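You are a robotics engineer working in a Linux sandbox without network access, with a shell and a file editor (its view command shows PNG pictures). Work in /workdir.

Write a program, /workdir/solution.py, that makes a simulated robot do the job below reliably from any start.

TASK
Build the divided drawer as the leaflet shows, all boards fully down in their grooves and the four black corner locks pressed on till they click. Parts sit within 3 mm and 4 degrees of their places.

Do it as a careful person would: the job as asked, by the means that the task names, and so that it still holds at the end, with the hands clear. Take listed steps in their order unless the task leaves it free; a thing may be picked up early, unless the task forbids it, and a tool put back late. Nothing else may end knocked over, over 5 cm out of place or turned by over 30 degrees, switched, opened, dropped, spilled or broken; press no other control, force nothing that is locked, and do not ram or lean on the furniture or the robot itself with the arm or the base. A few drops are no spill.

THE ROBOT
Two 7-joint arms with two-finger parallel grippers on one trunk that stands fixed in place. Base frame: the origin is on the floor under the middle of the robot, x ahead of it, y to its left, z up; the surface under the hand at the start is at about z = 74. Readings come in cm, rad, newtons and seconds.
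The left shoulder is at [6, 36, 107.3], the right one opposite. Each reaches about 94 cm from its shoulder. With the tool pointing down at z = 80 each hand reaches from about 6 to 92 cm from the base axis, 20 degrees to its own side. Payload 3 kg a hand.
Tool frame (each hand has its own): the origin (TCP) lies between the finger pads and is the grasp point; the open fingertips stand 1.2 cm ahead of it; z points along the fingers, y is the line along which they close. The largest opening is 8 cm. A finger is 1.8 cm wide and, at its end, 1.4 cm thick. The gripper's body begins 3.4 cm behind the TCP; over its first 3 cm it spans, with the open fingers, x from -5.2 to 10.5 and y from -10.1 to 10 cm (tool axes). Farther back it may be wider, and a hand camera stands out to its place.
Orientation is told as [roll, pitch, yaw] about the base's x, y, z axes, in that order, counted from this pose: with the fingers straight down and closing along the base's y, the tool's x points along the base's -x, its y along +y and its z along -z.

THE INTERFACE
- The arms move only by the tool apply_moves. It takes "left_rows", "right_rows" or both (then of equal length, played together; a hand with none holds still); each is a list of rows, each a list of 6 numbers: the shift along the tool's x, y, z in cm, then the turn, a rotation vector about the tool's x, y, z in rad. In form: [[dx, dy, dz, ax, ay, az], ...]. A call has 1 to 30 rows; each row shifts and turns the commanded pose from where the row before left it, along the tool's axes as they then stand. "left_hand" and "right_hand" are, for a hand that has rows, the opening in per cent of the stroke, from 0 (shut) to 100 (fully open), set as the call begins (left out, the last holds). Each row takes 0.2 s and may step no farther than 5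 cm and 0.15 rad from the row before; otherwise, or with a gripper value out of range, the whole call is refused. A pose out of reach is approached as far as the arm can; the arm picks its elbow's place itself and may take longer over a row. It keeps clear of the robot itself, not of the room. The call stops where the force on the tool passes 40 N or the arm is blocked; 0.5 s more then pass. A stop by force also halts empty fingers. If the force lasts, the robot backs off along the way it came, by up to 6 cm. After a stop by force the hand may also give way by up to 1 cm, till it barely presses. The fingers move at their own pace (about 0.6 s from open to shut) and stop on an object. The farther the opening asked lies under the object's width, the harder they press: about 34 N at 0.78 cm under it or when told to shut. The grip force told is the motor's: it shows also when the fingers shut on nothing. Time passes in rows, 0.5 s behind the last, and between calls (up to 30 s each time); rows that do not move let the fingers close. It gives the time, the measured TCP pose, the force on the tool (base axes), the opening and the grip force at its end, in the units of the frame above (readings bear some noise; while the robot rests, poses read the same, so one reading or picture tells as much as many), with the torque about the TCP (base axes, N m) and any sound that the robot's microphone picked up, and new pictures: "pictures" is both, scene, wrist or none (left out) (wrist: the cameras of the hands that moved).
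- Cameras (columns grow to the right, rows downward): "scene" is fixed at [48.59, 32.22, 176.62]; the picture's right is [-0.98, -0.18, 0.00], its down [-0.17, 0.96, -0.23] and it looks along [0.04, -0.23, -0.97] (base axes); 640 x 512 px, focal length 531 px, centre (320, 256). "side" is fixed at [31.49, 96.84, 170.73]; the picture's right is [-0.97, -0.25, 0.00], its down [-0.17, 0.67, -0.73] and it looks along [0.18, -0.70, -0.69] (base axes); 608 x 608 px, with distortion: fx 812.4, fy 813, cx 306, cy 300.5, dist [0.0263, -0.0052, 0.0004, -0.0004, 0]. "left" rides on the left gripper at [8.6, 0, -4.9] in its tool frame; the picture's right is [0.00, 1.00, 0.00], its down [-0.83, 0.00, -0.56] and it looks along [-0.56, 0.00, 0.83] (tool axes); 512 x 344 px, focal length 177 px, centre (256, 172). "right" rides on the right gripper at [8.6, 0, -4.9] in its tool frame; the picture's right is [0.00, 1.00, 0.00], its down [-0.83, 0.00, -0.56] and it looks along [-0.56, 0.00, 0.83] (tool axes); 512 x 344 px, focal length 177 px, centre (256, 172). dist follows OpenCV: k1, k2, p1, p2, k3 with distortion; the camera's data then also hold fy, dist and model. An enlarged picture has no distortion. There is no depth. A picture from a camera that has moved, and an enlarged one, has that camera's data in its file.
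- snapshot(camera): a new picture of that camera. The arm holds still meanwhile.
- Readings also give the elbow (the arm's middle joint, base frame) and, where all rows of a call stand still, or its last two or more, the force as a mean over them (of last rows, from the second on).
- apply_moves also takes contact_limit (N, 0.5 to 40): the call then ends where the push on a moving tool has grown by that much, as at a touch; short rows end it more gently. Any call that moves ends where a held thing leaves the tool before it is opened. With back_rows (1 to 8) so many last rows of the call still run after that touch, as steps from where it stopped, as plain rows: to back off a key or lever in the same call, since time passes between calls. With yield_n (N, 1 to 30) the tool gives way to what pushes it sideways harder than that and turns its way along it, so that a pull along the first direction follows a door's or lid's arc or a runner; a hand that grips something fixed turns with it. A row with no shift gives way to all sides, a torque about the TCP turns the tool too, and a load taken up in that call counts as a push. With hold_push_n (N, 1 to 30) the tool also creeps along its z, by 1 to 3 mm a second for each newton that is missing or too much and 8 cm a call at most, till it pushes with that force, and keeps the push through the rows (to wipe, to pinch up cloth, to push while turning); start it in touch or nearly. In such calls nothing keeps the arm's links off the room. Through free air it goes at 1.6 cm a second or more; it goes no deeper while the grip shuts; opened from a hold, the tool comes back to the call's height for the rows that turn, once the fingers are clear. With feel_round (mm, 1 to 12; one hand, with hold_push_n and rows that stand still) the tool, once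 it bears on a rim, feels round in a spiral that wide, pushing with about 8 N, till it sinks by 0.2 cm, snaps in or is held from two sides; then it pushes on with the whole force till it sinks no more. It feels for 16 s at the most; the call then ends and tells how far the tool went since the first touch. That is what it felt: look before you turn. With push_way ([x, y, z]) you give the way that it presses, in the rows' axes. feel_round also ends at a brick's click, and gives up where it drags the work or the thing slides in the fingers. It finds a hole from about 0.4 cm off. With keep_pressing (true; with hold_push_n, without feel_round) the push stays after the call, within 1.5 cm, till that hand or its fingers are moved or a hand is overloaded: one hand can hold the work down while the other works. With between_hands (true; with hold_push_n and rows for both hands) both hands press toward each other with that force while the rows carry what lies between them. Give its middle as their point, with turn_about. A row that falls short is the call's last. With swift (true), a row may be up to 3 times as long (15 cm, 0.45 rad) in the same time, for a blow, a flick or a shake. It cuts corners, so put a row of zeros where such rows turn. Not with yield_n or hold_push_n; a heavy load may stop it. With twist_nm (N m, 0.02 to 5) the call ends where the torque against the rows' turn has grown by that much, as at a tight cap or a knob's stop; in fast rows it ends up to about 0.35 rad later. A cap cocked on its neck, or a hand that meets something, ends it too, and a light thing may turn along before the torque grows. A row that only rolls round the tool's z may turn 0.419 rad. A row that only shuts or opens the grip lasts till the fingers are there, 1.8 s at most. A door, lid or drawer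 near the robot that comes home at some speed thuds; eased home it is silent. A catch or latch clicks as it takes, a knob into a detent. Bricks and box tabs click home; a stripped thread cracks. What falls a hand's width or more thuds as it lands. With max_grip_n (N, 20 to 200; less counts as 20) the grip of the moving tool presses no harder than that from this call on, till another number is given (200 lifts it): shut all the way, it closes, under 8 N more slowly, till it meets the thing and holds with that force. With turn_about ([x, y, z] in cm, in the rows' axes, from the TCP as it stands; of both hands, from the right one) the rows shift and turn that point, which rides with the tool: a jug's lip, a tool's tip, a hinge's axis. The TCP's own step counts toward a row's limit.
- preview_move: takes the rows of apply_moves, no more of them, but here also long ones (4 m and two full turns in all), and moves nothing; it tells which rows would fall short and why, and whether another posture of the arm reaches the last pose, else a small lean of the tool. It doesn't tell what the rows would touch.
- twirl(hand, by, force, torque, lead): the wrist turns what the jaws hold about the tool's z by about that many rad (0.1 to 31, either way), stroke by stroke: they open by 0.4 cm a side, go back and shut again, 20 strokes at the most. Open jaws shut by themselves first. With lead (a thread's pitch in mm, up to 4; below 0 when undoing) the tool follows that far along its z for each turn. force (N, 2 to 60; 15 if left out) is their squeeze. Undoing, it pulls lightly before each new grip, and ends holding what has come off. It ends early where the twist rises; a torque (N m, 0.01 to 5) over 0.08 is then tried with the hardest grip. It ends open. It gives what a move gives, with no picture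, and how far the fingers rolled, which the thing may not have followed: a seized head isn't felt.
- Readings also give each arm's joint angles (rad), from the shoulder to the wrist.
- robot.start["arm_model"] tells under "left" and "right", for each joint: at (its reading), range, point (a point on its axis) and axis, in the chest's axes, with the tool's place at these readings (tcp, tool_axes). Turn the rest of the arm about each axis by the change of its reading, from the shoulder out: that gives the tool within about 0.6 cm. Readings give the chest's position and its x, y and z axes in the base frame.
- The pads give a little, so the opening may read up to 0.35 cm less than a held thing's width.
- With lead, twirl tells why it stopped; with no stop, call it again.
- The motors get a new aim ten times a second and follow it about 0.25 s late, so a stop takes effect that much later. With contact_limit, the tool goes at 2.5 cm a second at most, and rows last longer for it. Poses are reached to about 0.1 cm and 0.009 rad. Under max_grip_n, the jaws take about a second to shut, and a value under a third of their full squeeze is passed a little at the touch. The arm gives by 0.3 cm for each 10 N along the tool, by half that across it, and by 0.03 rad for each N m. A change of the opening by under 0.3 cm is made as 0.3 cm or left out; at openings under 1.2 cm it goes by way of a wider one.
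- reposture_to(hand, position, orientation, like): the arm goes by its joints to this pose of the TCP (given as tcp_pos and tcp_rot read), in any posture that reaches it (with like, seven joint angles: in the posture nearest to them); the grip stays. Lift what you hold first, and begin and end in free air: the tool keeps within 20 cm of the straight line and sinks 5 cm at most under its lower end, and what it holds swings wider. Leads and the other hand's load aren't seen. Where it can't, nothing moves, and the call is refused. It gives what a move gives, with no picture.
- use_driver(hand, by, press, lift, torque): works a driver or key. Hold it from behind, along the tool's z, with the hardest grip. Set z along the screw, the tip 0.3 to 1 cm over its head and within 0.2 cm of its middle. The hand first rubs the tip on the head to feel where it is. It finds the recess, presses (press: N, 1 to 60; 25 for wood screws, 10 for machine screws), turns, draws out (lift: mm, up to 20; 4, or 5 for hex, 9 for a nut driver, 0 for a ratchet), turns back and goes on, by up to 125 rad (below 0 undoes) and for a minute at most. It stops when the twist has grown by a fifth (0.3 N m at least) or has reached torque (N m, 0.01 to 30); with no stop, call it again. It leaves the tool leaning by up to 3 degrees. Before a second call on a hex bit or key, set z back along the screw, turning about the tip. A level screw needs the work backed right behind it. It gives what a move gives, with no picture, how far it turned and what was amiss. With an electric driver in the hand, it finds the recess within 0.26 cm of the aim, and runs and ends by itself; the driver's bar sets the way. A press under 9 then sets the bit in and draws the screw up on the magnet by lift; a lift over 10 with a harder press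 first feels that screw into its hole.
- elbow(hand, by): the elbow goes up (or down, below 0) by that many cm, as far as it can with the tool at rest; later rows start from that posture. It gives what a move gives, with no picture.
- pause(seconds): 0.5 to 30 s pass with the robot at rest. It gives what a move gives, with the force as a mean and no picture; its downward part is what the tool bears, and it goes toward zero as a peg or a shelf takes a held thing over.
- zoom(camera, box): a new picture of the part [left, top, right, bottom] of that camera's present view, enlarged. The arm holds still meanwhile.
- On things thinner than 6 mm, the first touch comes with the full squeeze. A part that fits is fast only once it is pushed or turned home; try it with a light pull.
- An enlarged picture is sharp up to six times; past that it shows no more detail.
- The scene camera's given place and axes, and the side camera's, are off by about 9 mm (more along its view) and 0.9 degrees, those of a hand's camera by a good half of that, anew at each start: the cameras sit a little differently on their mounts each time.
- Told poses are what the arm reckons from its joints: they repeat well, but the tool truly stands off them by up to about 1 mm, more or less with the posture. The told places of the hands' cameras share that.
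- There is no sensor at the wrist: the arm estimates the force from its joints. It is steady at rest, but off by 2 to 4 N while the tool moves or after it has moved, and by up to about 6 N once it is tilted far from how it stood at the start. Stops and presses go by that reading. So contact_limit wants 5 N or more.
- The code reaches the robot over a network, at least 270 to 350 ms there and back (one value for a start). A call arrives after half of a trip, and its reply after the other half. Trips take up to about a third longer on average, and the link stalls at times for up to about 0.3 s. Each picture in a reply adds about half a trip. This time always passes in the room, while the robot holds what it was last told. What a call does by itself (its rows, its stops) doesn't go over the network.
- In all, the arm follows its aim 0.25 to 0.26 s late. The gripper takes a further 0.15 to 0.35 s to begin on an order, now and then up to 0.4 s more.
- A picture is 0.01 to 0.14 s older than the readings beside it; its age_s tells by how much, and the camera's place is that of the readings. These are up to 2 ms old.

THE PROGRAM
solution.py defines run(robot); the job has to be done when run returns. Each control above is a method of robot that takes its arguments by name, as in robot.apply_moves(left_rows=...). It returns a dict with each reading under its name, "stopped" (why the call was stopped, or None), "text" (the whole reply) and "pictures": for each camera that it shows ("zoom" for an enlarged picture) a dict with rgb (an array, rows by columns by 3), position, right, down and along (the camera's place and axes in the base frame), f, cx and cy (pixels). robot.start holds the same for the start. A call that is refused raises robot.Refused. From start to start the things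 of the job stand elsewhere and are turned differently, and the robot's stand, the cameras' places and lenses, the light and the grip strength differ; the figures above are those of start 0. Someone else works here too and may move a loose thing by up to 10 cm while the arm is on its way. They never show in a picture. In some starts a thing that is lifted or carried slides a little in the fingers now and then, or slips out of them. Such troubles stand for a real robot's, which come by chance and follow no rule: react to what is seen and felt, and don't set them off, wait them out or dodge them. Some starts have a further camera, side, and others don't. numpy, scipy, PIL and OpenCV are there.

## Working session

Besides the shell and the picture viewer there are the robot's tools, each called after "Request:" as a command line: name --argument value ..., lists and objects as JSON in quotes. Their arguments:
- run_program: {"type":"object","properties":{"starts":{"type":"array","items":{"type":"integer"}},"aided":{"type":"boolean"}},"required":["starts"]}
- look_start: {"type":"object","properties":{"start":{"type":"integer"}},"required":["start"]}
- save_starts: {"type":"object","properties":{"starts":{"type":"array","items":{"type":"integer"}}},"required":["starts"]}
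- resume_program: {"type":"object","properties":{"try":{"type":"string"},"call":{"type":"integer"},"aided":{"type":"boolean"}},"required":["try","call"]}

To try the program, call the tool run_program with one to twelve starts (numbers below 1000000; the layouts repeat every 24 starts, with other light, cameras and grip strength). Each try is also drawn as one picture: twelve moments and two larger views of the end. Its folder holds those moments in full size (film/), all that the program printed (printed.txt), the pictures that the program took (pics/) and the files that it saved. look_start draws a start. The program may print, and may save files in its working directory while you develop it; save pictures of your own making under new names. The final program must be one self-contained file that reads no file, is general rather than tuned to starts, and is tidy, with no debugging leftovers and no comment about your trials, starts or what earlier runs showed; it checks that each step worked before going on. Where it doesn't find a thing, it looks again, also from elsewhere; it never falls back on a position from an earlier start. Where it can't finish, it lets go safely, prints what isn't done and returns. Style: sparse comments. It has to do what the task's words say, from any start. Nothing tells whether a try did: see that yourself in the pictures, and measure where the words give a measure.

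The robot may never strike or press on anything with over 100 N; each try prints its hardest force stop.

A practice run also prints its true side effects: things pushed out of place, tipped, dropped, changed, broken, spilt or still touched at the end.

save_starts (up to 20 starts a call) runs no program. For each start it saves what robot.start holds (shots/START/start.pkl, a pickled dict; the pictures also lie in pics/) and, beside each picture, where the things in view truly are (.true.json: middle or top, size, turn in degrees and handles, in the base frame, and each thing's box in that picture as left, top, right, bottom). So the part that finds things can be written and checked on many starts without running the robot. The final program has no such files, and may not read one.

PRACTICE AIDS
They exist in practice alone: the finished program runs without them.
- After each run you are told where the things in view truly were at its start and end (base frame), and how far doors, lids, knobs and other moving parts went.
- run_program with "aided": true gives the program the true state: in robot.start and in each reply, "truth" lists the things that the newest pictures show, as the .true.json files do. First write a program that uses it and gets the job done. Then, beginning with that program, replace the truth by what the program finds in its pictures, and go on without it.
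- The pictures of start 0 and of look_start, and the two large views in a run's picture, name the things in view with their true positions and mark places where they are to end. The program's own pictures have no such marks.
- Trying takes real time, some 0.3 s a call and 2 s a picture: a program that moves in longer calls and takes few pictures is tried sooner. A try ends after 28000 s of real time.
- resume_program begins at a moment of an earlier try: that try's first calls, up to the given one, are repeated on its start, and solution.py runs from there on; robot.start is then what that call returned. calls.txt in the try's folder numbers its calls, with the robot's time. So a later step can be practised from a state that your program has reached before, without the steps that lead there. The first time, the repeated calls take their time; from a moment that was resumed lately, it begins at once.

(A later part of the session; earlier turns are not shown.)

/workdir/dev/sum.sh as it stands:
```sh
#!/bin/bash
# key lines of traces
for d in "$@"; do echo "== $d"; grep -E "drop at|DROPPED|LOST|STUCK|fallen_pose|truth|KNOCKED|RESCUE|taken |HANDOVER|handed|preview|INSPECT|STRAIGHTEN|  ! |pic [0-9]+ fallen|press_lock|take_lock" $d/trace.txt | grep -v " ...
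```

Request:
run_program --starts '[1,4,6,13,14,15,17,16]' --aided true

```text
start 1: the program ran to its end; ended at 869 s after 371 calls; force stops 0; side effects: none; picture: runs/027_start1/film.png
truly, at the start (base frame, cm): drawer front middle [65.6, 36.4, 77.6], turned -180.0 degrees; drawer back middle [65.6, 30.8, 77.2], turned -180.0 degrees; long divider middle [65.6, 27.1, 76.8], turned 0.0 degrees; long divider middle [65.6, 23.7, 76.8], turned 0.0 degrees; long divider middle [61.8, -15.5, 76.8], turned -4.0 degrees; short divider middle [61.6, -19.0, 76.8], turned -4.0 degrees; short divider middle [61.4, -22.4, 76.8], turned -4.0 degrees; short divider middle [61.2, -25.9, 76.8], turned -4.0 degrees; corner lock middle [44.5, -23.5, 74.6], turned -20.0 degrees; corner lock middle [74.0, -31.8, 74.6], turned 89.0 degrees; corner lock middle [80.9, -17.5, 74.6], turned -122.0 degrees; corner lock middle [84.9, -11.0, 74.6], turned 97.0 degrees; narrow board holder middle [61.5, -20.7, 74.9], turned -94.0 degrees; blue valve middle [73.0, -38.5, 76.7], turned -90.0 degrees; drawer base middle [63.3, 3.6, 77.4], turned -90.0 degrees; wide board holder middle [65.6, 29.6, 74.9], turned -90.0 degrees
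truly, at the end (base frame, cm): drawer front middle [49.5, 3.7, 77.1], turned -90.0 degrees; drawer back middle [74.4, 3.7, 77.5], turned -90.0 degrees; long divider middle [62.7, 3.7, 77.1], turned -90.0 degrees; long divider middle [57.1, 3.7, 77.1], turned 90.0 degrees; long divider middle [68.3, 3.7, 77.1], turned -90.0 degrees; short divider middle [62.7, 10.3, 77.1], turned 0.0 degrees; short divider middle [62.6, -2.9, 77.1], turned 0.0 degrees; short divider middle [62.7, 3.7, 77.1], turned 0.0 degrees; corner lock middle [74.4, 17.6, 80.9], turned -2.0 degrees; corner lock middle [74.4, -10.4, 80.9], turned -22.0 degrees; corner lock middle [51.8, 17.5, 80.9], turned -168.0 degrees; corner lock middle [51.8, -10.1, 80.9], turned 77.0 degrees
truly, parts that move: jack crank turns from 0 (shut) to 5400 (open) degrees: -0 at the start, -0 to -0 on the way, -0 at the end

start 4: the program ran to its end; ended at 1108 s after 561 calls; force stops 0; side effects: none; picture: runs/027_start4/film.png
truly, at the start (base frame, cm): drawer front middle [48.1, -9.9, 77.6], turned -179.0 degrees; drawer back middle [48.2, -15.5, 77.2], turned -179.0 degrees; long divider middle [48.3, -19.2, 76.8], turned 1.0 degrees; long divider middle [48.4, -22.6, 76.8], turned 1.0 degrees; long divider middle [47.1, -61.2, 76.8], turned -4.0 degrees; short divider middle [46.9, -64.7, 76.8], turned -4.0 degrees; short divider middle [46.7, -68.2, 76.8], turned -4.0 degrees; short divider middle [46.5, -71.7, 76.8], turned -4.0 degrees; corner lock middle [31.5, -73.5, 74.6], turned -13.0 degrees; corner lock middle [64.2, -65.7, 74.6], turned 115.0 degrees; corner lock middle [30.6, -43.9, 74.6], turned 0.0 degrees; corner lock middle [65.2, -49.1, 74.6], turned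 -162.0 degrees; drawer base middle [48.2, -41.4, 77.4], turned -90.0 degrees; wide board holder middle [48.2, -16.7, 74.9], turned -89.0 degrees; narrow board holder middle [46.8, -66.4, 74.9], turned -94.0 degrees
truly, at the end (base frame, cm): drawer front middle [34.6, -41.3, 77.1], turned -91.0 degrees; drawer back middle [59.7, -41.7, 77.5], turned -91.0 degrees; long divider middle [47.8, -41.5, 77.1], turned 89.0 degrees; long divider middle [42.2, -41.4, 77.1], turned 89.0 degrees; long divider middle [53.4, -41.6, 77.1], turned 89.0 degrees; short divider middle [48.0, -34.9, 77.1], turned -1.0 degrees; short divider middle [47.7, -48.1, 77.1], turned -1.0 degrees; short divider middle [47.8, -41.5, 77.1], turned -1.0 degrees; corner lock middle [36.8, -55.1, 80.9], turned -104.0 degrees; corner lock middle [59.4, -55.7, 80.9], turned 125.0 degrees; corner lock middle [59.9, -27.7, 80.9], turned 100.0 degrees; corner lock middle [37.3, -27.5, 80.9], turned -90.0 degrees

start 6: the program ran to its end; ended at 684 s after 302 calls; force stops 0; side effects: none; picture: runs/027_start6/film.png
truly, at the start (base frame, cm): drawer front middle [49.3, 0.7, 77.6], turned -177.0 degrees; drawer back middle [49.6, -4.9, 77.2], turned -177.0 degrees; long divider middle [49.8, -8.6, 76.8], turned 3.0 degrees; long divider middle [50.0, -12.0, 76.8], turned 3.0 degrees; long divider middle [47.4, -51.0, 76.8], turned -2.0 degrees; short divider middle [47.3, -54.5, 76.8], turned -2.0 degrees; short divider middle [47.2, -58.0, 76.8], turned -2.0 degrees; short divider middle [47.1, -61.5, 76.8], turned -2.0 degrees; corner lock middle [30.2, -40.3, 74.6], turned -29.0 degrees; corner lock middle [35.4, -67.2, 74.6], turned -49.0 degrees; corner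 lock middle [31.9, -55.6, 74.6], turned -50.0 degrees; corner lock middle [63.6, -65.6, 74.6], turned -161.0 degrees; wide board holder middle [49.7, -6.1, 74.9], turned -87.0 degrees; narrow board holder middle [47.2, -56.2, 74.9], turned -92.0 degrees; drawer base middle [48.3, -31.4, 77.4], turned -90.0 degrees; blue valve middle [58.0, -73.5, 76.7], turned -90.0 degrees
truly, at the end (base frame, cm): drawer front middle [34.6, -31.2, 77.1], turned -90.0 degrees; drawer back middle [59.7, -31.2, 77.5], turned -90.0 degrees; long divider middle [47.9, -31.2, 77.1], turned 90.0 degrees; long divider middle [42.3, -31.1, 77.1], turned 90.0 degrees; long divider middle [53.5, -31.2, 77.1], turned 90.0 degrees; short divider middle [47.9, -24.5, 77.1], turned 0.0 degrees; short divider middle [47.8, -37.8, 77.1], turned 0.0 degrees; short divider middle [47.9, -31.2, 77.1], turned 0.0 degrees; corner lock middle [37.2, -17.4, 80.9], turned 58.0 degrees; corner lock middle [37.0, -45.0, 80.9], turned -133.0 degrees; corner lock middle [59.6, -45.3, 80.9], turned -160.0 degrees; corner lock middle [59.8, -17.3, 80.9], turned -113.0 degrees
truly, parts that move: jack crank turns from 0 (shut) to 5400 (open) degrees: -0 at the start, -0 to -0 on the way, -0 at the end

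start 13: the program ran to its end; ended at 772 s after 340 calls; force stops 0; side effects: none; picture: runs/027_start13/film.png
truly, at the start (base frame, cm): drawer front middle [57.5, 35.2, 77.6], turned -180.0 degrees; drawer back middle [57.5, 29.5, 77.2], turned -180.0 degrees; long divider middle [57.5, 25.8, 76.8], turned 0.0 degrees; long divider middle [57.5, 22.4, 76.8], turned 0.0 degrees; long divider middle [53.3, -16.2, 76.8], turned 0.0 degrees; short divider middle [53.3, -19.7, 76.8], turned 0.0 degrees; short divider middle [53.2, -23.2, 76.8], turned 0.0 degrees; short divider middle [53.2, -26.7, 76.8], turned 0.0 degrees; corner lock middle [37.6, -33.0, 74.6], turned -18.0 degrees; corner lock middle [34.2, -26.1, 74.6], turned 70.0 degrees; corner lock middle [73.3, -26.9, 74.6], turned -110.0 degrees; corner lock middle [66.8, -30.4, 74.6], turned 158.0 degrees; narrow board holder middle [53.3, -21.4, 74.9], turned -90.0 degrees; wide board holder middle [57.5, 28.3, 74.9], turned -90.0 degrees; blue valve middle [63.0, -38.5, 76.7], turned -90.0 degrees; drawer base middle [53.3, 3.6, 77.4], turned -90.0 degrees
truly, at the end (base frame, cm): drawer front middle [39.5, 3.4, 77.1], turned -90.0 degrees; drawer back middle [64.4, 3.5, 77.5], turned -90.0 degrees; long divider middle [52.6, 3.5, 77.1], turned -90.0 degrees; long divider middle [47.0, 3.5, 77.1], turned -90.0 degrees; long divider middle [58.2, 3.5, 77.1], turned 90.0 degrees; short divider middle [52.6, 10.1, 77.1], turned 0.0 degrees; short divider middle [52.6, -3.1, 77.1], turned 0.0 degrees; short divider middle [52.6, 3.5, 77.1], turned 0.0 degrees; corner lock middle [64.4, 17.5, 80.9], turned -67.0 degrees; corner lock middle [64.4, -10.5, 80.9], turned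 116.0 degrees; corner lock middle [41.8, -10.3, 80.9], turned -2.0 degrees; corner lock middle [41.8, 17.3, 80.9], turned -166.0 degrees
truly, parts that move: jack crank turns from 0 (shut) to 5400 (open) degrees: -0 at the start, -0 to -0 on the way, -0 at the end

start 14: the program ran to its end; ended at 717 s after 289 calls; force stops 0; side effects: none; picture: runs/027_start14/film.png
truly, at the start (base frame, cm): drawer front middle [53.2, 30.2, 77.6], turned 180.0 degrees; drawer back middle [53.2, 24.6, 77.2], turned 180.0 degrees; long divider middle [53.2, 20.9, 76.8], turned 0.0 degrees; long divider middle [53.2, 17.5, 76.8], turned 0.0 degrees; long divider middle [47.9, -24.1, 76.8], turned 5.0 degrees; short divider middle [48.3, -27.6, 76.8], turned 5.0 degrees; short divider middle [48.6, -31.1, 76.8], turned 5.0 degrees; short divider middle [48.9, -34.6, 76.8], turned 5.0 degrees; corner lock middle [28.1, -19.1, 74.6], turned 121.0 degrees; corner lock middle [31.0, -10.7, 74.6], turned -54.0 degrees; corner lock middle [31.5, -33.5, 74.6], turned 68.0 degrees; corner lock middle [29.9, -24.0, 74.6], turned 121.0 degrees; narrow board holder middle [48.4, -29.4, 74.9], turned -85.0 degrees; wide board holder middle [53.2, 23.4, 74.9], turned -90.0 degrees; blue valve middle [58.0, -43.5, 76.7], turned -90.0 degrees; drawer base middle [48.2, -1.4, 77.4], turned -90.0 degrees
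truly, at the end (base frame, cm): drawer front middle [34.3, -1.4, 77.1], turned -90.0 degrees; drawer back middle [59.2, -1.4, 77.5], turned -90.0 degrees; long divider middle [47.4, -1.4, 77.1], turned -90.0 degrees; long divider middle [41.8, -1.4, 77.1], turned -90.0 degrees; long divider middle [53.0, -1.4, 77.1], turned 90.0 degrees; short divider middle [47.4, -8.0, 77.1], turned 0.0 degrees; short divider middle [47.4, -1.4, 77.1], turned 0.0 degrees; short divider middle [47.4, 5.2, 77.1], turned 0.0 degrees; corner lock middle [59.2, -15.4, 80.9], turned 17.0 degrees; corner lock middle [36.6, 12.4, 80.9], turned -42.0 degrees; corner lock middle [59.2, 12.6, 80.9], turned 43.0 degrees; corner lock middle [36.6, -15.2, 80.9], turned 24.0 degrees
truly, parts that move: jack crank turns from 0 (shut) to 5400 (open) degrees: -0 at the start, -0 to -0 on the way, -0 at the end

start 15: the program ran to its end; ended at 854 s after 360 calls; force stops 0; side effects: none; picture: runs/027_start15/film.png
truly, at the start (base frame, cm): drawer front middle [58.6, 35.7, 77.6], turned -179.0 degrees; drawer back middle [58.7, 30.0, 77.2], turned -179.0 degrees; long divider middle [58.7, 26.3, 76.8], turned 1.0 degrees; long divider middle [58.8, 22.9, 76.8], turned 1.0 degrees; long divider middle [62.2, -16.1, 76.8], turned 2.0 degrees; short divider middle [62.4, -19.6, 76.8], turned 2.0 degrees; short divider middle [62.5, -23.1, 76.8], turned 2.0 degrees; short divider middle [62.6, -26.6, 76.8], turned 2.0 degrees; corner lock middle [45.5, -8.1, 74.6], turned -57.0 degrees; corner lock middle [43.8, -21.1, 74.6], turned 128.0 degrees; corner lock middle [48.3, -31.8, 74.6], turned 170.0 degrees; corner lock middle [78.1, -27.0, 74.6], turned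 -74.0 degrees; wide board holder middle [58.7, 28.8, 74.9], turned -89.0 degrees; narrow board holder middle [62.4, -21.3, 74.9], turned -88.0 degrees; blue valve middle [73.0, -38.5, 76.7], turned -90.0 degrees; drawer base middle [63.3, 3.6, 77.4], turned -90.0 degrees
truly, at the end (base frame, cm): drawer front middle [49.3, 3.6, 77.1], turned -89.0 degrees; drawer back middle [74.4, 3.8, 77.5], turned -89.0 degrees; long divider middle [62.6, 3.7, 77.1], turned 91.0 degrees; long divider middle [57.0, 3.6, 77.1], turned -89.0 degrees; long divider middle [68.2, 3.7, 77.1], turned -89.0 degrees; short divider middle [62.6, 10.3, 77.1], turned 1.0 degrees; short divider middle [62.7, -2.9, 77.1], turned 1.0 degrees; short divider middle [62.7, 3.7, 77.1], turned 1.0 degrees; corner lock middle [52.0, -10.2, 80.9], turned -93.0 degrees; corner lock middle [74.2, 17.9, 80.9], turned 10.0 degrees; corner lock middle [51.6, 17.4, 80.9], turned -142.0 degrees; corner lock middle [74.6, -10.1, 80.9], turned -164.0 degrees

start 17: the program ran to its end; ended at 709 s after 296 calls; force stops 0; side effects: none; picture: runs/027_start17/film.png
truly, at the start (base frame, cm): drawer front middle [44.8, 31.0, 77.6], turned -137.0 degrees; drawer back middle [48.7, 26.9, 77.2], turned -137.0 degrees; long divider middle [51.2, 24.2, 76.8], turned 43.0 degrees; long divider middle [53.5, 21.7, 76.8], turned 43.0 degrees; long divider middle [75.1, -9.8, 76.8], turned 46.0 degrees; short divider middle [77.6, -12.2, 76.8], turned 46.0 degrees; short divider middle [80.2, -14.6, 76.8], turned 46.0 degrees; short divider middle [82.7, -17.0, 76.8], turned 46.0 degrees; corner lock middle [55.5, -14.7, 74.6], turned -52.0 degrees; corner lock middle [52.7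, -9.9, 74.6], turned -150.0 degrees; corner lock middle [90.3, -17.5, 74.6], turned -26.0 degrees; corner lock middle [70.5, -28.8, 74.6], turned 123.0 degrees; wide board holder middle [49.5, 26.0, 74.9], turned -47.0 degrees; drawer base middle [63.4, 4.9, 77.4], turned -45.0 degrees; narrow board holder middle [78.9, -13.4, 74.9], turned -44.0 degrees; drawer leaflet middle [90.1, 21.9, 87.3], turned -46.0 degrees
truly, at the end (base frame, cm): drawer front middle [53.5, -5.0, 77.1], turned -45.0 degrees; drawer back middle [71.2, 12.7, 77.5], turned -45.0 degrees; long divider middle [62.9, 4.3, 77.1], turned 135.0 degrees; long divider middle [58.9, 0.4, 77.1], turned 135.0 degrees; long divider middle [66.8, 8.3, 77.1], turned -45.0 degrees; short divider middle [67.6, -0.3, 77.1], turned 45.0 degrees; short divider middle [62.9, 4.4, 77.1], turned 45.0 degrees; short divider middle [58.2, 9.1, 77.1], turned 45.0 degrees; corner lock middle [61.3, 22.6, 80.9], turned 107.0 degrees; corner lock middle [64.9, -13.1, 80.9], turned -44.0 degrees; corner lock middle [45.4, 6.5, 80.9], turned -80.0 degrees; corner lock middle [81.0, 2.7, 80.9], turned -91.0 degrees; jack crank middle [23.9, 66.4, 72.5], turned to -0.0 degrees (shut 0.0, open 5400.0); jack table middle [33.9, 76.4, 75.0], slid to -0.0 (shut 0.0, open 30.0)
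truly, parts that move: jack crank turns from 0 (shut) to 5400 (open) degrees: -0 at the start, -0 to -0 on the way, -0 at the end; jack table slides from 0 (shut) to 300 (open) mm: -0 at the start, -0 to -0 on the way, -0 at the end

start 16: the program ran to its end; ended at 747 s after 294 calls; force stops 0; side effects: none; picture: runs/027_start16/film.png
truly, at the start (base frame, cm): drawer front middle [46.5, 31.0, 77.6], turned 180.0 degrees; drawer back middle [46.5, 25.4, 77.2], turned 180.0 degrees; long divider middle [46.5, 21.7, 76.8], turned 0.0 degrees; long divider middle [46.5, 18.3, 76.8], turned 0.0 degrees; long divider middle [42.2, -24.8, 76.8], turned 1.0 degrees; short divider middle [42.3, -28.3, 76.8], turned 1.0 degrees; short divider middle [42.3, -31.8, 76.8], turned 1.0 degrees; short divider middle [42.4, -35.3, 76.8], turned 1.0 degrees; corner lock middle [30.4, -7.2, 74.6], turned -98.0 degrees; corner lock middle [31.1, -18.3, 74.6], turned 106.0 degrees; corner lock middle [63.7, -33.2, 74.6], turned -68.0 degrees; corner lock middle [55.3, -20.2, 74.6], turned 97.0 degrees; wide board holder middle [46.5, 24.2, 74.9], turned -90.0 degrees; drawer leaflet middle [80.3, 3.3, 87.3], turned -85.0 degrees; narrow board holder middle [42.3, -30.1, 74.9], turned -89.0 degrees; drawer base middle [48.2, -1.4, 77.4], turned -90.0 degrees
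truly, at the end (base frame, cm): drawer front middle [34.4, -1.3, 77.1], turned -90.0 degrees; drawer back middle [59.2, -1.3, 77.5], turned -90.0 degrees; long divider middle [47.4, -1.3, 77.1], turned 90.0 degrees; long divider middle [41.8, -1.3, 77.1], turned -90.0 degrees; long divider middle [53.0, -1.3, 77.1], turned 90.0 degrees; short divider middle [47.4, -7.9, 77.1], turned 0.0 degrees; short divider middle [47.4, -1.3, 77.1], turned 0.0 degrees; short divider middle [47.4, 5.3, 77.1], turned 0.0 degrees; corner lock middle [36.6, 12.5, 80.9], turned -94.0 degrees; corner lock middle [36.6, -15.1, 80.9], turned -151.0 degrees; corner lock middle [59.2, 12.7, 80.9], turned -27.0 degrees; corner lock middle [59.2, -15.3, 80.9], turned 173.0 degrees
truly, parts that move: jack crank turns from 0 (shut) to 5400 (open) degrees: -0 at the start, -0 to -0 on the way, -0 at the end
```

```bash
cd /workdir; dev/sum.sh runs/027_start* | grep -v -E "pic |truth|INSPECT|STRAIGHTEN|heard: snap|press_lock True|take_lock True|taken |the held thing left" | cut -c1-150; grep -H gauge_lock runs/027_start*/trace.txt | grep -v "\[ *-\?0\. *-\?0\. *-\?0\. *\]"
```

```text
== runs/027_start1
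64 LOST long divider (57.14,4.00,82.50,-87.48) travel g
73 fallen_pose 4 score 66.2 [56.3 5.2 78.3] yaw -75 tilt 89 pitch -13 last [57.1 4. 82.5]
73 RESCUE right hold [4.5 0.5 2.3] z [ 0.25 -0.97 0. ] tool z [-0.01 -0.02 -1. ] lean False open 5.9 cost 11.3
92 HANDOVER left hold [-4.7 0. 4. ] z [ 0.43 -0. -0.9 ] at (63.40,2.21,87.32,-150.00) z [-0.56 0.47 -0.69] [-0.06 -0.77 -0.64] cost 7.3
103 handed True gaps 7.03 0.59 moved [-0.042 -0.232 0.112 -0.009 0.011 0.008] 
165 LOST long divider (62.12,-14.97,82.49,-5.75) travel g
175 fallen_pose 4 score 54.0 [ 61.4 -15.5 76.9] yaw -3 tilt 1 pitch 0 last [ 62.1 -15. 82.5]
175 RESCUE left hold [-4.7 0. 3.6] z [-0.2 0. -0.98] tool z [-0.2 0. -0.98] lean 0.0 open 1.4 cost 0.9
== runs/027_start13
137 LOST short divider (53.03,-21.78,82.56,-0.74) travel g
146 fallen_pose 4 score 52.9 [ 53.5 -26.4 76.8] yaw -1 tilt 18 pitch 0 last [ 53. -21.8 82.6]
146 RESCUE left hold [ 3.3 -0. 3.1] z [ 0.32 -0. -0.95] tool z [ 0.32 -0.02 -0.95] lean 0.9 open 2.4 cost 1.7
198 LOST short divider (53.34,-20.17,74.61,-1.29) run build
207 fallen_pose 4 score 50.7 [ 53.3 -20.7 76.9] yaw -1 tilt 18 pitch 0 last [ 53.3 -20.2 74.6]
207 RESCUE right hold [ 3.3 -0. 3.1] z [ 0.2 -0. -0.98] tool z [ 0.2 0.3 -0.93] lean 0.0 open 2.4 cost 1.2
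285 ! apply_moves stopped in row 6 (left hand): the force on the tool changed by as much as was asked; the commanded pose now lies on the row's line, 
== runs/027_start14
== runs/027_start15
222 take_lock False 3.8
288 LOST corner lock (77.17,-22.54,82.53,36.33) travel g
== runs/027_start16
35 LOST front (35.68,-1.38,74.10,89.78) build g
44 fallen_pose 4 score 79.6 [34.4 -1.3 77.2] yaw 90 tilt 0 pitch 0 last [35.7 -1.4 74.1]
== runs/027_start17
== runs/027_start4
499 press_lock False
== runs/027_start6
289 ! apply_moves stopped in row 8 (right hand): the force on the tool changed by as much as was asked; the commanded pose now lies on the row's line,
runs/027_start14/trace.txt:[224 96] gauge_lock [ 0.107 -0.065 -0.465] 0.55
```

```bash
cd /workdir && ls && ls dev src && wc -l src/* && cat dev/build.sh && ls runs | tail -20
```

```text
__pycache__
dev
dump.py
pics
runs
shots
solution.py
src
start0
dev:
build.sh
cal.pkl
drop.py
e1.py
e2.py
e3.py
e4.py
e5.py
e6.py
ed.py
f1.py
f2.py
f3.py
hook.py
hook_palm.py
layouts.py
lf.pkl
lg.py
lib0.py
lockoff.py
mont.py
plan.out
plan.py
reach.py
show.py
sol.py
src_021
sum.sh
t1.py
t10.py
t11.py
t12.py
t13.py
t14.py
t15.py
t16.py
t17.py
t18.py
t19.py
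t2.py
t20.py
t21.py
t22.py
t23.py
t24.py
t25.py
t3.py
t4.py
t5.py
t6.py
t7.py
t8.py
t9.py
tr.py
vt.py

src:
a_geom.py
b_shapes.py
c_vision.py
d_arm.py
e_bench.py
f_boards.py
g_fallen.py
h_locks.py
i_run.py
    96 src/a_geom.py
   182 src/b_shapes.py
   355 src/c_vision.py
   181 src/d_arm.py
   293 src/e_bench.py
   302 src/f_boards.py
   523 src/g_fallen.py
   301 src/h_locks.py
    22 src/i_run.py
  2255 total
#!/bin/bash
cd /workdir; cat src/*.py > dev/sol.py; cp dev/sol.py solution.py; for f in "$@"; do cat dev/$f >> solution.py; done; python3 -m py_compile solution.py && wc -l solution.py
023_start4
023_start5
024_start12
024_start22
024_start3
024_start4
025_start12
025_start3
025_start6
025_start9
026_start1
026_start12
027_start1
027_start13
027_start14
027_start15
027_start16
027_start17
027_start4
027_start6
```

```bash
cd /workdir && cat src/h_locks.py src/i_run.py
```

```text
# ---------------------------------------------------------------- locks

LOCK_OPENING, LOCK_HOVER, EASY_FETCH, SURE = 3.8, 1.4, 14, 0.46
LOCK_TILTS = (-0.2, 0.0, 0.2, 0.35, 0.45, 0.55, 0.6, 0.65, 0.72, 0.8)


def table_like(colour):
    """Tells for colours, given as shares of the table's, whether they may be the table in light or shade."""
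    bright = colour.mean(-1)
    return (np.ptp(colour, axis=-1) < 0.22 * bright + 0.03) & (bright > 0.3) & (bright < 1.45)


def dark_spots(bench, view):
    """Places on the table that may be locks, the likeliest first."""
    centre, axis = bench.drawer.T[:2, 3], span(55, 0.25)
    grid = np.stack(np.meshgrid(centre[0] + axis, centre[1] + axis, [TABLE + 0.65], indexing="ij"), -1)[:, :, 0]
    colour = view.sample(view.project(grid)[0], view.rgb) / bench.table(view)
    bright, bare = colour.mean(-1), view.bare(grid, bench.stands() + bench.leaflets)
    plain = table_like(colour) & bare
    dx, dy = np.meshgrid(span(2.75, 0.25), span(2.75, 0.25))
    radius, sector = np.hypot(dx, dy), np.arctan2(dy, dx) // (np.pi / 4) % 8

    def mean(values, where):
        return cv2.filter2D(np.float32(values), -1, np.float32(where / where.sum()))

    core, ring = (radius > 0.4) & (radius < 1.0), (radius > 1.7) & (radius < 2.7)
    beside = [(mean(bright * bare, ring & (sector == k)) + 0.1) / (mean(bare, ring & (sector == k)) + 0.1) for k in range(8)]
    darkness = 1 - mean(bright, core) / np.maximum(np.sort(beside, axis=0)[1], 0.05)
    score = darkness * (mean(plain, ring) / (mean(bare, ring) + 0.1)) ** 2
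    score *= (mean(bare, core) > 0.4) & (mean(np.ptp(colour, axis=-1), core) < 0.15) & (grid[..., 0] > 20)
    score /= 1 + (np.linalg.norm(grid[..., :2] - centre, axis=-1) / 55) ** 4
    peaks = (score >= ndimage.maximum_filter(score, 11)) & (score > 0.08)
    return grid[peaks][np.argsort(-score[peaks])] - 0.65 * UP


def fit_lock(bench, views, place, within):
    """Fits a lock that stands near a place. Returns how sure that is, and the lock."""
    view, others = views[-1], bench.stands() + bench.leaflets
    T = search([view], LOCK.shape, [planar(*place)], (span(within, 0.15), span(within, 0.15), [0]), 0.15)[0]
    lock = Body(LOCK.shape, T, [0.5, 0.5, 0.02, 0.002, 0.002, 0.002])
    score = fit(views, [lock], others, reach=(0.3, 0.2, 0.15, 0.1))
    lock.sigma = None
    circle = np.array([(np.cos(a), np.sin(a), 0) for a in np.arange(24) * np.pi / 12])
    inside, outside = (apply(lock.T, circle * radius + 0.65 * UP) for radius in (0.8, 2.2))
    inside, outside = inside[view.bare(inside, others)], outside[view.bare(outside, others)]
    if min(len(inside), len(outside)) < 6:
        return 0.0, lock
    inside, outside = (view.sample(view.project(p)[0], view.rgb) + 1.0 for p in (inside, outside))
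    colour = np.percentile(inside, 40, axis=0) / np.percentile(outside, 70, axis=0)
    return score * (colour.mean() < 0.72) * (np.ptp(colour) < 0.25), lock


def views_round_drawer(bench):
    yield bench.clear_scene()
    for y, x in itertools.product((-26, 0, 26), (16, -14)):
        place = apply(bench.drawer.T, (x, y, 0))
        for arm in bench.nearest_arms(place):
            bench.ready(arm)
            view = bench.overlook(arm, place[None], 36)
            if view is not None:
                yield view
                break


def find_locks(bench, wanted):
    """Finds the locks that still lie about. Returns the pictures that were taken."""
    found, pictures = [], []
    for view in views_round_drawer(bench):
        pictures.append(view)
        spots = [p for p in dark_spots(bench, view) if np.linalg.norm(view.T[:3, 3] - p) < 0.35 * view.f]
        for spot in spots[:12 if view.camera == "scene" else 6]:
            if all(np.linalg.norm(spot - lock.T[:3, 3]) > 1.8 for score, lock in found if score > SURE):
                score, lock = fit_lock(bench, [zoom(bench.robot, view, spot + 0.65 * UP, 5.0)], spot, 1.0)
                score -= 0.12 * sum(np.linalg.norm(lock.T[:3, 3] - miss) < 1.5 for miss in bench.misses)
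                same = [f for f in found if apart(lock.T, f[1].T, (0, 0, 0)) < 2]
                found = [f for f in found if f not in same] + [max(same + [(score, lock)], key=lambda f: f[0])]
                bench.locks = [lock for score, lock in found if score > SURE]
                if len(bench.locks) == wanted:
                    return pictures
    if not bench.locks:
        score, lock = max(found, key=lambda f: f[0], default=(0, None))
        if score < 0.15:
            raise Trouble("a lock isn't to be seen")
        bench.locks = [lock]
    return pictures


def clutter(bench, pictures, centre):
    """Points low over the table round a place that no picture shows to be free."""
    points = np.array(list(itertools.product(centre[0] + span(15, 1), centre[1] + span(15, 1), TABLE + np.array([1.0, 3.0, 5.0]))))
    free, seen = np.zeros((2, len(points)), bool)
    for view in pictures:
        known = view.bare(points, bench.things())
        colour = view.sample(view.project(points)[0], cv2.blur(view.rgb, (3, 3))) / bench.table(view)
        free |= known & (np.ptp(colour, axis=1) < 0.3 * colour.mean(1) + 0.05)
        seen |= known
    return points[seen & ~free]


def lock_hold(yaw, tilt):
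    """The tool in a lock's frame, with the fingertips just clear of what the lock stands on."""
    T = tool_pose((0, 0, 0.75), yaw, tilt)
    return shifted(T, -T[:3, 2] * (1.2 * np.cos(tilt) + 0.9 * abs(np.sin(tilt)) - 0.58) / np.cos(tilt))


def easiest_hold(bench, arm, place, tilt, lock=None, litter=(), sight=None):
    """The best way for a hand to stand at a lock's place at this tilt, as (cost, tool pose)."""
    options = []
    for yaw in np.arange(60) * np.pi / 30:
        T = planar(*place) @ lock_hold(yaw, tilt)
        cost = arm.strain(T, raised(T, 6)) + 0.1 * abs(arm.roll(T)[1])
        options.append((cost + (0 if sight is None else 2 - 2 * arm.sees(raised(T, 1.5), sight)), T))
    best, hand = (np.inf, None), fingers(LOCK_OPENING)
    for cost, T in sorted(options, key=lambda option: option[0]):
        if cost >= best[0]:
            break
        room = arm.room(T, PALM.skin(), bench.things(lock))
        room = min(room, 0.3 + clearance(apply(T, hand.skin()), bench.things(lock if sight is None else bench.drawer)))
        cost += 3 * max(0, 1.2 - room) + 15 * max(0, 0.5 - room) if room > 0.05 else np.inf
        if len(litter):
            cost += 2 * max(0, 1.5 - clearance(litter, [Body(PALM + hand, T)]))
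        if cost < best[0]:
            best = cost, T
    return best


def free_spots(bench, pictures):
    """Bare places of the table near the drawer."""
    spots = []
    for x, y in itertools.product(span(20, 2), span(22, 2)):
        patch = apply(bench.drawer.T, [(x + dx, y + dy, 0.05) for dx in span(2.5, 1.25) for dy in span(2.5, 1.25)])
        if clearance(patch + UP * 0.3, bench.things()) > 0.3 and any(
                table_like(view.sample(view.project(patch)[0], view.rgb) / bench.table(view)).all()
                and view.bare(patch, bench.things()).all() for view in pictures):
            spots.append(np.r_[patch[:, :2].mean(0), TABLE])
    return spots


def stud_hold(bench, arm, stud, tilt):
    sight = apply(bench.drawer.T, [(x, y, RIM) for x in span(11, 2.75) for y in span(14, 3.5) if np.hypot(x - stud[0], y - stud[1]) < 16])
    return easiest_hold(bench, arm, apply(bench.drawer.T, (*stud, RIM)), tilt, sight=sight)


class Fetch:
    """A way to bring a lock to a stud. With no stud it is set down, to be taken up in another way."""

    def __init__(self, cost, arm, lock, grasp, put, stud=None):
        self.cost, self.arm, self.lock, self.grasp, self.put, self.stud = cost, arm, lock, grasp, put, stud


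def easiest_fetch(bench, pictures, studs):
    """The best way to get on with the stud that is hardest to reach, or None."""
    ways = list(itertools.product(bench.arms, LOCK_TILTS))
    litter = {lock: clutter(bench, pictures, lock.T[:3, 3]) for lock in bench.locks}
    grasps = {(way, lock): easiest_hold(bench, way[0], lock.T[:3, 3], way[1], lock, litter[lock])
              for way in ways for lock in bench.locks}
    puts = {(way, stud): stud_hold(bench, way[0], stud, way[1]) for way in ways for stud in studs}
    effort = {(arm, tilt): 2 * abs(tilt - 0.2) + 0.5 * arm.parked + (not arm.lens.quality) for arm, tilt in ways}

    def relays(stud):
        second = min(ways, key=lambda way: puts[way, stud][0] + effort[way])
        spots = sorted(free_spots(bench, pictures), key=lambda p: max(np.linalg.norm(a.shoulder - p) for a in bench.arms))
        for spot in spots[:6]:
            onward = puts[second, stud][0] + easiest_hold(bench, second[0], spot, second[1])[0]
            for first in ways:
                lock = min(bench.locks, key=lambda other: grasps[first, other][0])
                cost, grasp = grasps[first, lock]
                if np.isfinite(cost + onward):
                    down, put = easiest_hold(bench, first[0], spot, first[1], lock)
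                    yield Fetch(cost + down + onward + effort[first] + 3, first[0], lock, grasp, put)

    for stud in sorted(studs, key=lambda s: -min(puts[way, s][0] for way in ways)):
        direct = (Fetch(grasps[way, lock][0] + puts[way, stud][0] + effort[way], way[0], lock, grasps[way, lock][1],
                        puts[way, stud][1], stud) for way in ways for lock in bench.locks)
        best = min(direct, key=lambda fetch: fetch.cost)
        if best.cost > EASY_FETCH:
            best = min([best, *relays(stud)], key=lambda fetch: fetch.cost)
        if np.isfinite(best.cost):
            return best
    return None


def take_lock(bench, arm, lock, grasp):
    """Picks a lock up, if it still lies where it was seen."""
    bench.ready(arm)
    rim, screens = apply(lock.T, LOCK.shape.edges[:16, 0]), bench.stands() + bench.leaflets
    above, found = raised(grasp, 6), lock
    if hidden(rim, (above @ arm.eye.T)[:3, 3], screens).any():
        above = bench.lookout(arm, rim, 20, sum(arm.roll(grasp)), screens)
    if above is not None:
        bench.travel(arm, above, LOCK_OPENING)
        score, found = fit_lock(bench, arm.look_closely(rim, 3.0), lock.T[:3, 3], 1.2)
        if score < 0.45 * arm.lens.quality:
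            bench.misses.append(lock.T[:3, 3])
            return False
    grasp = shifted(grasp, found.T[:3, 3] - lock.T[:3, 3])
    if apart(arm.T, raised(grasp, 6), np.eye(3) * 10) > 2.5:
        bench.travel(arm, raised(grasp, 6), LOCK_OPENING)
    arm.move(raised(grasp, 2.2), step=1.5)
    arm.align(raised(grasp, 2.2), np.eye(4), 0, (0.06, 0.1))
    arm.lower(arm.T[2, 3] - grasp[2, 3], 0.4, guard=8)
    if apart(arm.T, grasp, (0, 0, 0)) < 0.35:
        held = inv(arm.T) @ planar(*found.T[:3, 3], sum(arm.roll(arm.T)))
        arm.move(opening=0)
        if abs(arm.gap - LOCK.thickness + 0.15) < 0.3:
            arm.load = Load(LOCK, shifted(held, (0, -held[1, 3], 0)), arm.T)
            bench.locks.remove(lock)
            arm.lower(-2, 1.0)
            return True
        arm.release(LOCK_OPENING)
        bench.misses.append(lock.T[:3, 3])
    arm.shunned.append(grasp)
    arm.lower(-6, 2.0)
    return False


def set_down(bench, arm, put):
    bench.travel(arm, raised(put, 2.5))
    arm.lower(3.0, 0.4, guard=7)
    bench.locks.append(Body(LOCK.shape, levelled(arm.T @ arm.load.T, TABLE)))
    arm.release(LOCK_OPENING)
    arm.lower(-6, 2.0)


def gauge_lock(load, views):
    """Measures whether the lock has slid in the fingers. Returns its pose in the tool frame."""
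    views, found = [from_tool(view) for view in views], []
    for guess in [load.T] + search(views, LOCK.shape, [load.T], (span(0.8, 0.1), [0], span(0.8, 0.1)), 0.1, 2):
        body = Body(LOCK.shape, guess, [0.05, 0.03, 0.05, 0.002, 0.05, 0.002])
        score = fit(views, [body], reach=(0.15, 0.12, 0.08, 0.06))
        found.append((score - 0.15 * apart(body.T, load.T, (0, 0, 0)), body.T[:3, 3]))
    slide = max(found, key=lambda f: f[0])[1] - load.T[:3, 3]
    return shifted(load.T, slide) if np.linalg.norm(slide) > 0.3 else load.T


def hover_lock(bench, arm, seat):
    """Brings the held lock over its stud and measures both. Returns the tool's pose for the lock on its seat."""
    drawer = bench.drawer
    for _ in range(3):
        bench.travel(arm, raised(drawer.T @ seat @ inv(arm.load.T), LOCK_HOVER))
        views = arm.look_closely(apply(drawer.T @ seat, [(0, 0, 1)]), 2.0)
        arm.load.T = gauge_lock(arm.load, views)
        if bench.track(arm, drawer, views):
            break
    return drawer.level() @ seat @ inv(arm.load.T)


def press_lock(bench, arm, stud, put):
    """Presses the held lock onto a stud. Tells whether it clicked; if not, it is still held."""
    seat, presses = planar(*stud, RIM, heading(put @ arm.load.T) - heading(bench.drawer.T)), 0
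    for nudge in ((0, 0), (0, 0), (0.3, 0), (-0.3, 0), (0, 0.3), (0, -0.3)):
        goal = hover_lock(bench, arm, seat @ planar(*nudge))
        arm.align(raised(goal, LOCK_HOVER), arm.load.T, 0, (0.05, 0.05))
        arm.sounds = ""
        arm.lower(LOCK_HOVER + 0.2, 0.25, guard=8)
        if arm.T[2, 3] < goal[2, 3] + 0.45:  # the stud is in the hole
            presses += 1
            for _ in range(10):
                if "snap" in arm.sounds or arm.force[2] > 32 or arm.lower(0.25, 0.15):
                    break
            arm.lower(-0.03 * max(arm.force[2], 0), 0.3)
        if "snap" in arm.sounds:
            arm.release(LOCK_OPENING)
            arm.lower(-5, 1.5)
            bench.drawer.add(LOCK, planar(*stud, RIM))
            return True
        arm.lower(arm.T[2, 3] - goal[2, 3] - LOCK_HOVER, 0.5)
        if presses == 2:
            break
    return False


def fit_locks(bench):
    studs = list(STUDS)
    for _ in range(20):
        if not bench.locks:
            pictures = find_locks(bench, len(studs))
        fetch = with_room(bench, lambda: easiest_fetch(bench, pictures, studs), EASY_FETCH)
        if fetch is None:
            raise Trouble("no hand can bring a lock to its stud")
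        arm = fetch.arm
        try:
            if not take_lock(bench, arm, fetch.lock, fetch.grasp):
                bench.locks = []
            elif fetch.stud is None:
                set_down(bench, arm, fetch.put)
            elif press_lock(bench, arm, fetch.stud, fetch.put):
                studs.remove(fetch.stud)
            else:
                set_down(bench, arm, arm.load.origin)
        except Lost:
            arm.release(LOCK_OPENING)
            bench.locks = []
        except Stuck:
            if arm.load:
                set_down(bench, arm, arm.load.origin)
        if not studs:
            return
    raise Trouble("the locks don't click onto their studs")


# ---------------------------------------------------------------- the job

def run(robot):
    bench = Bench(robot)
    try:
        bench.survey()
        for kind, seat in SEATS:
            build(bench, kind, seat)
        slide_drawer(bench, 0.0)
        fit_locks(bench)
        slide_drawer(bench, 0.0)
    except (Trouble, robot.Refused) as trouble:
        missing = Counter([kind.name for kind, _ in SEATS] + [LOCK.name] * len(STUDS))
        missing -= Counter(kind.name for kind, _ in bench.drawer.parts)
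        print(f"Not done: {trouble}. Parts not fitted: {dict(missing)}")
    for arm in sorted(bench.arms, key=lambda a: a.load is None):
        try:
            if arm.load:
                put_back(bench, arm)
            bench.park(arm)
        except (Trouble, robot.Refused) as trouble:
            print(f"The {arm.side} hand isn't clear: {trouble}")
```

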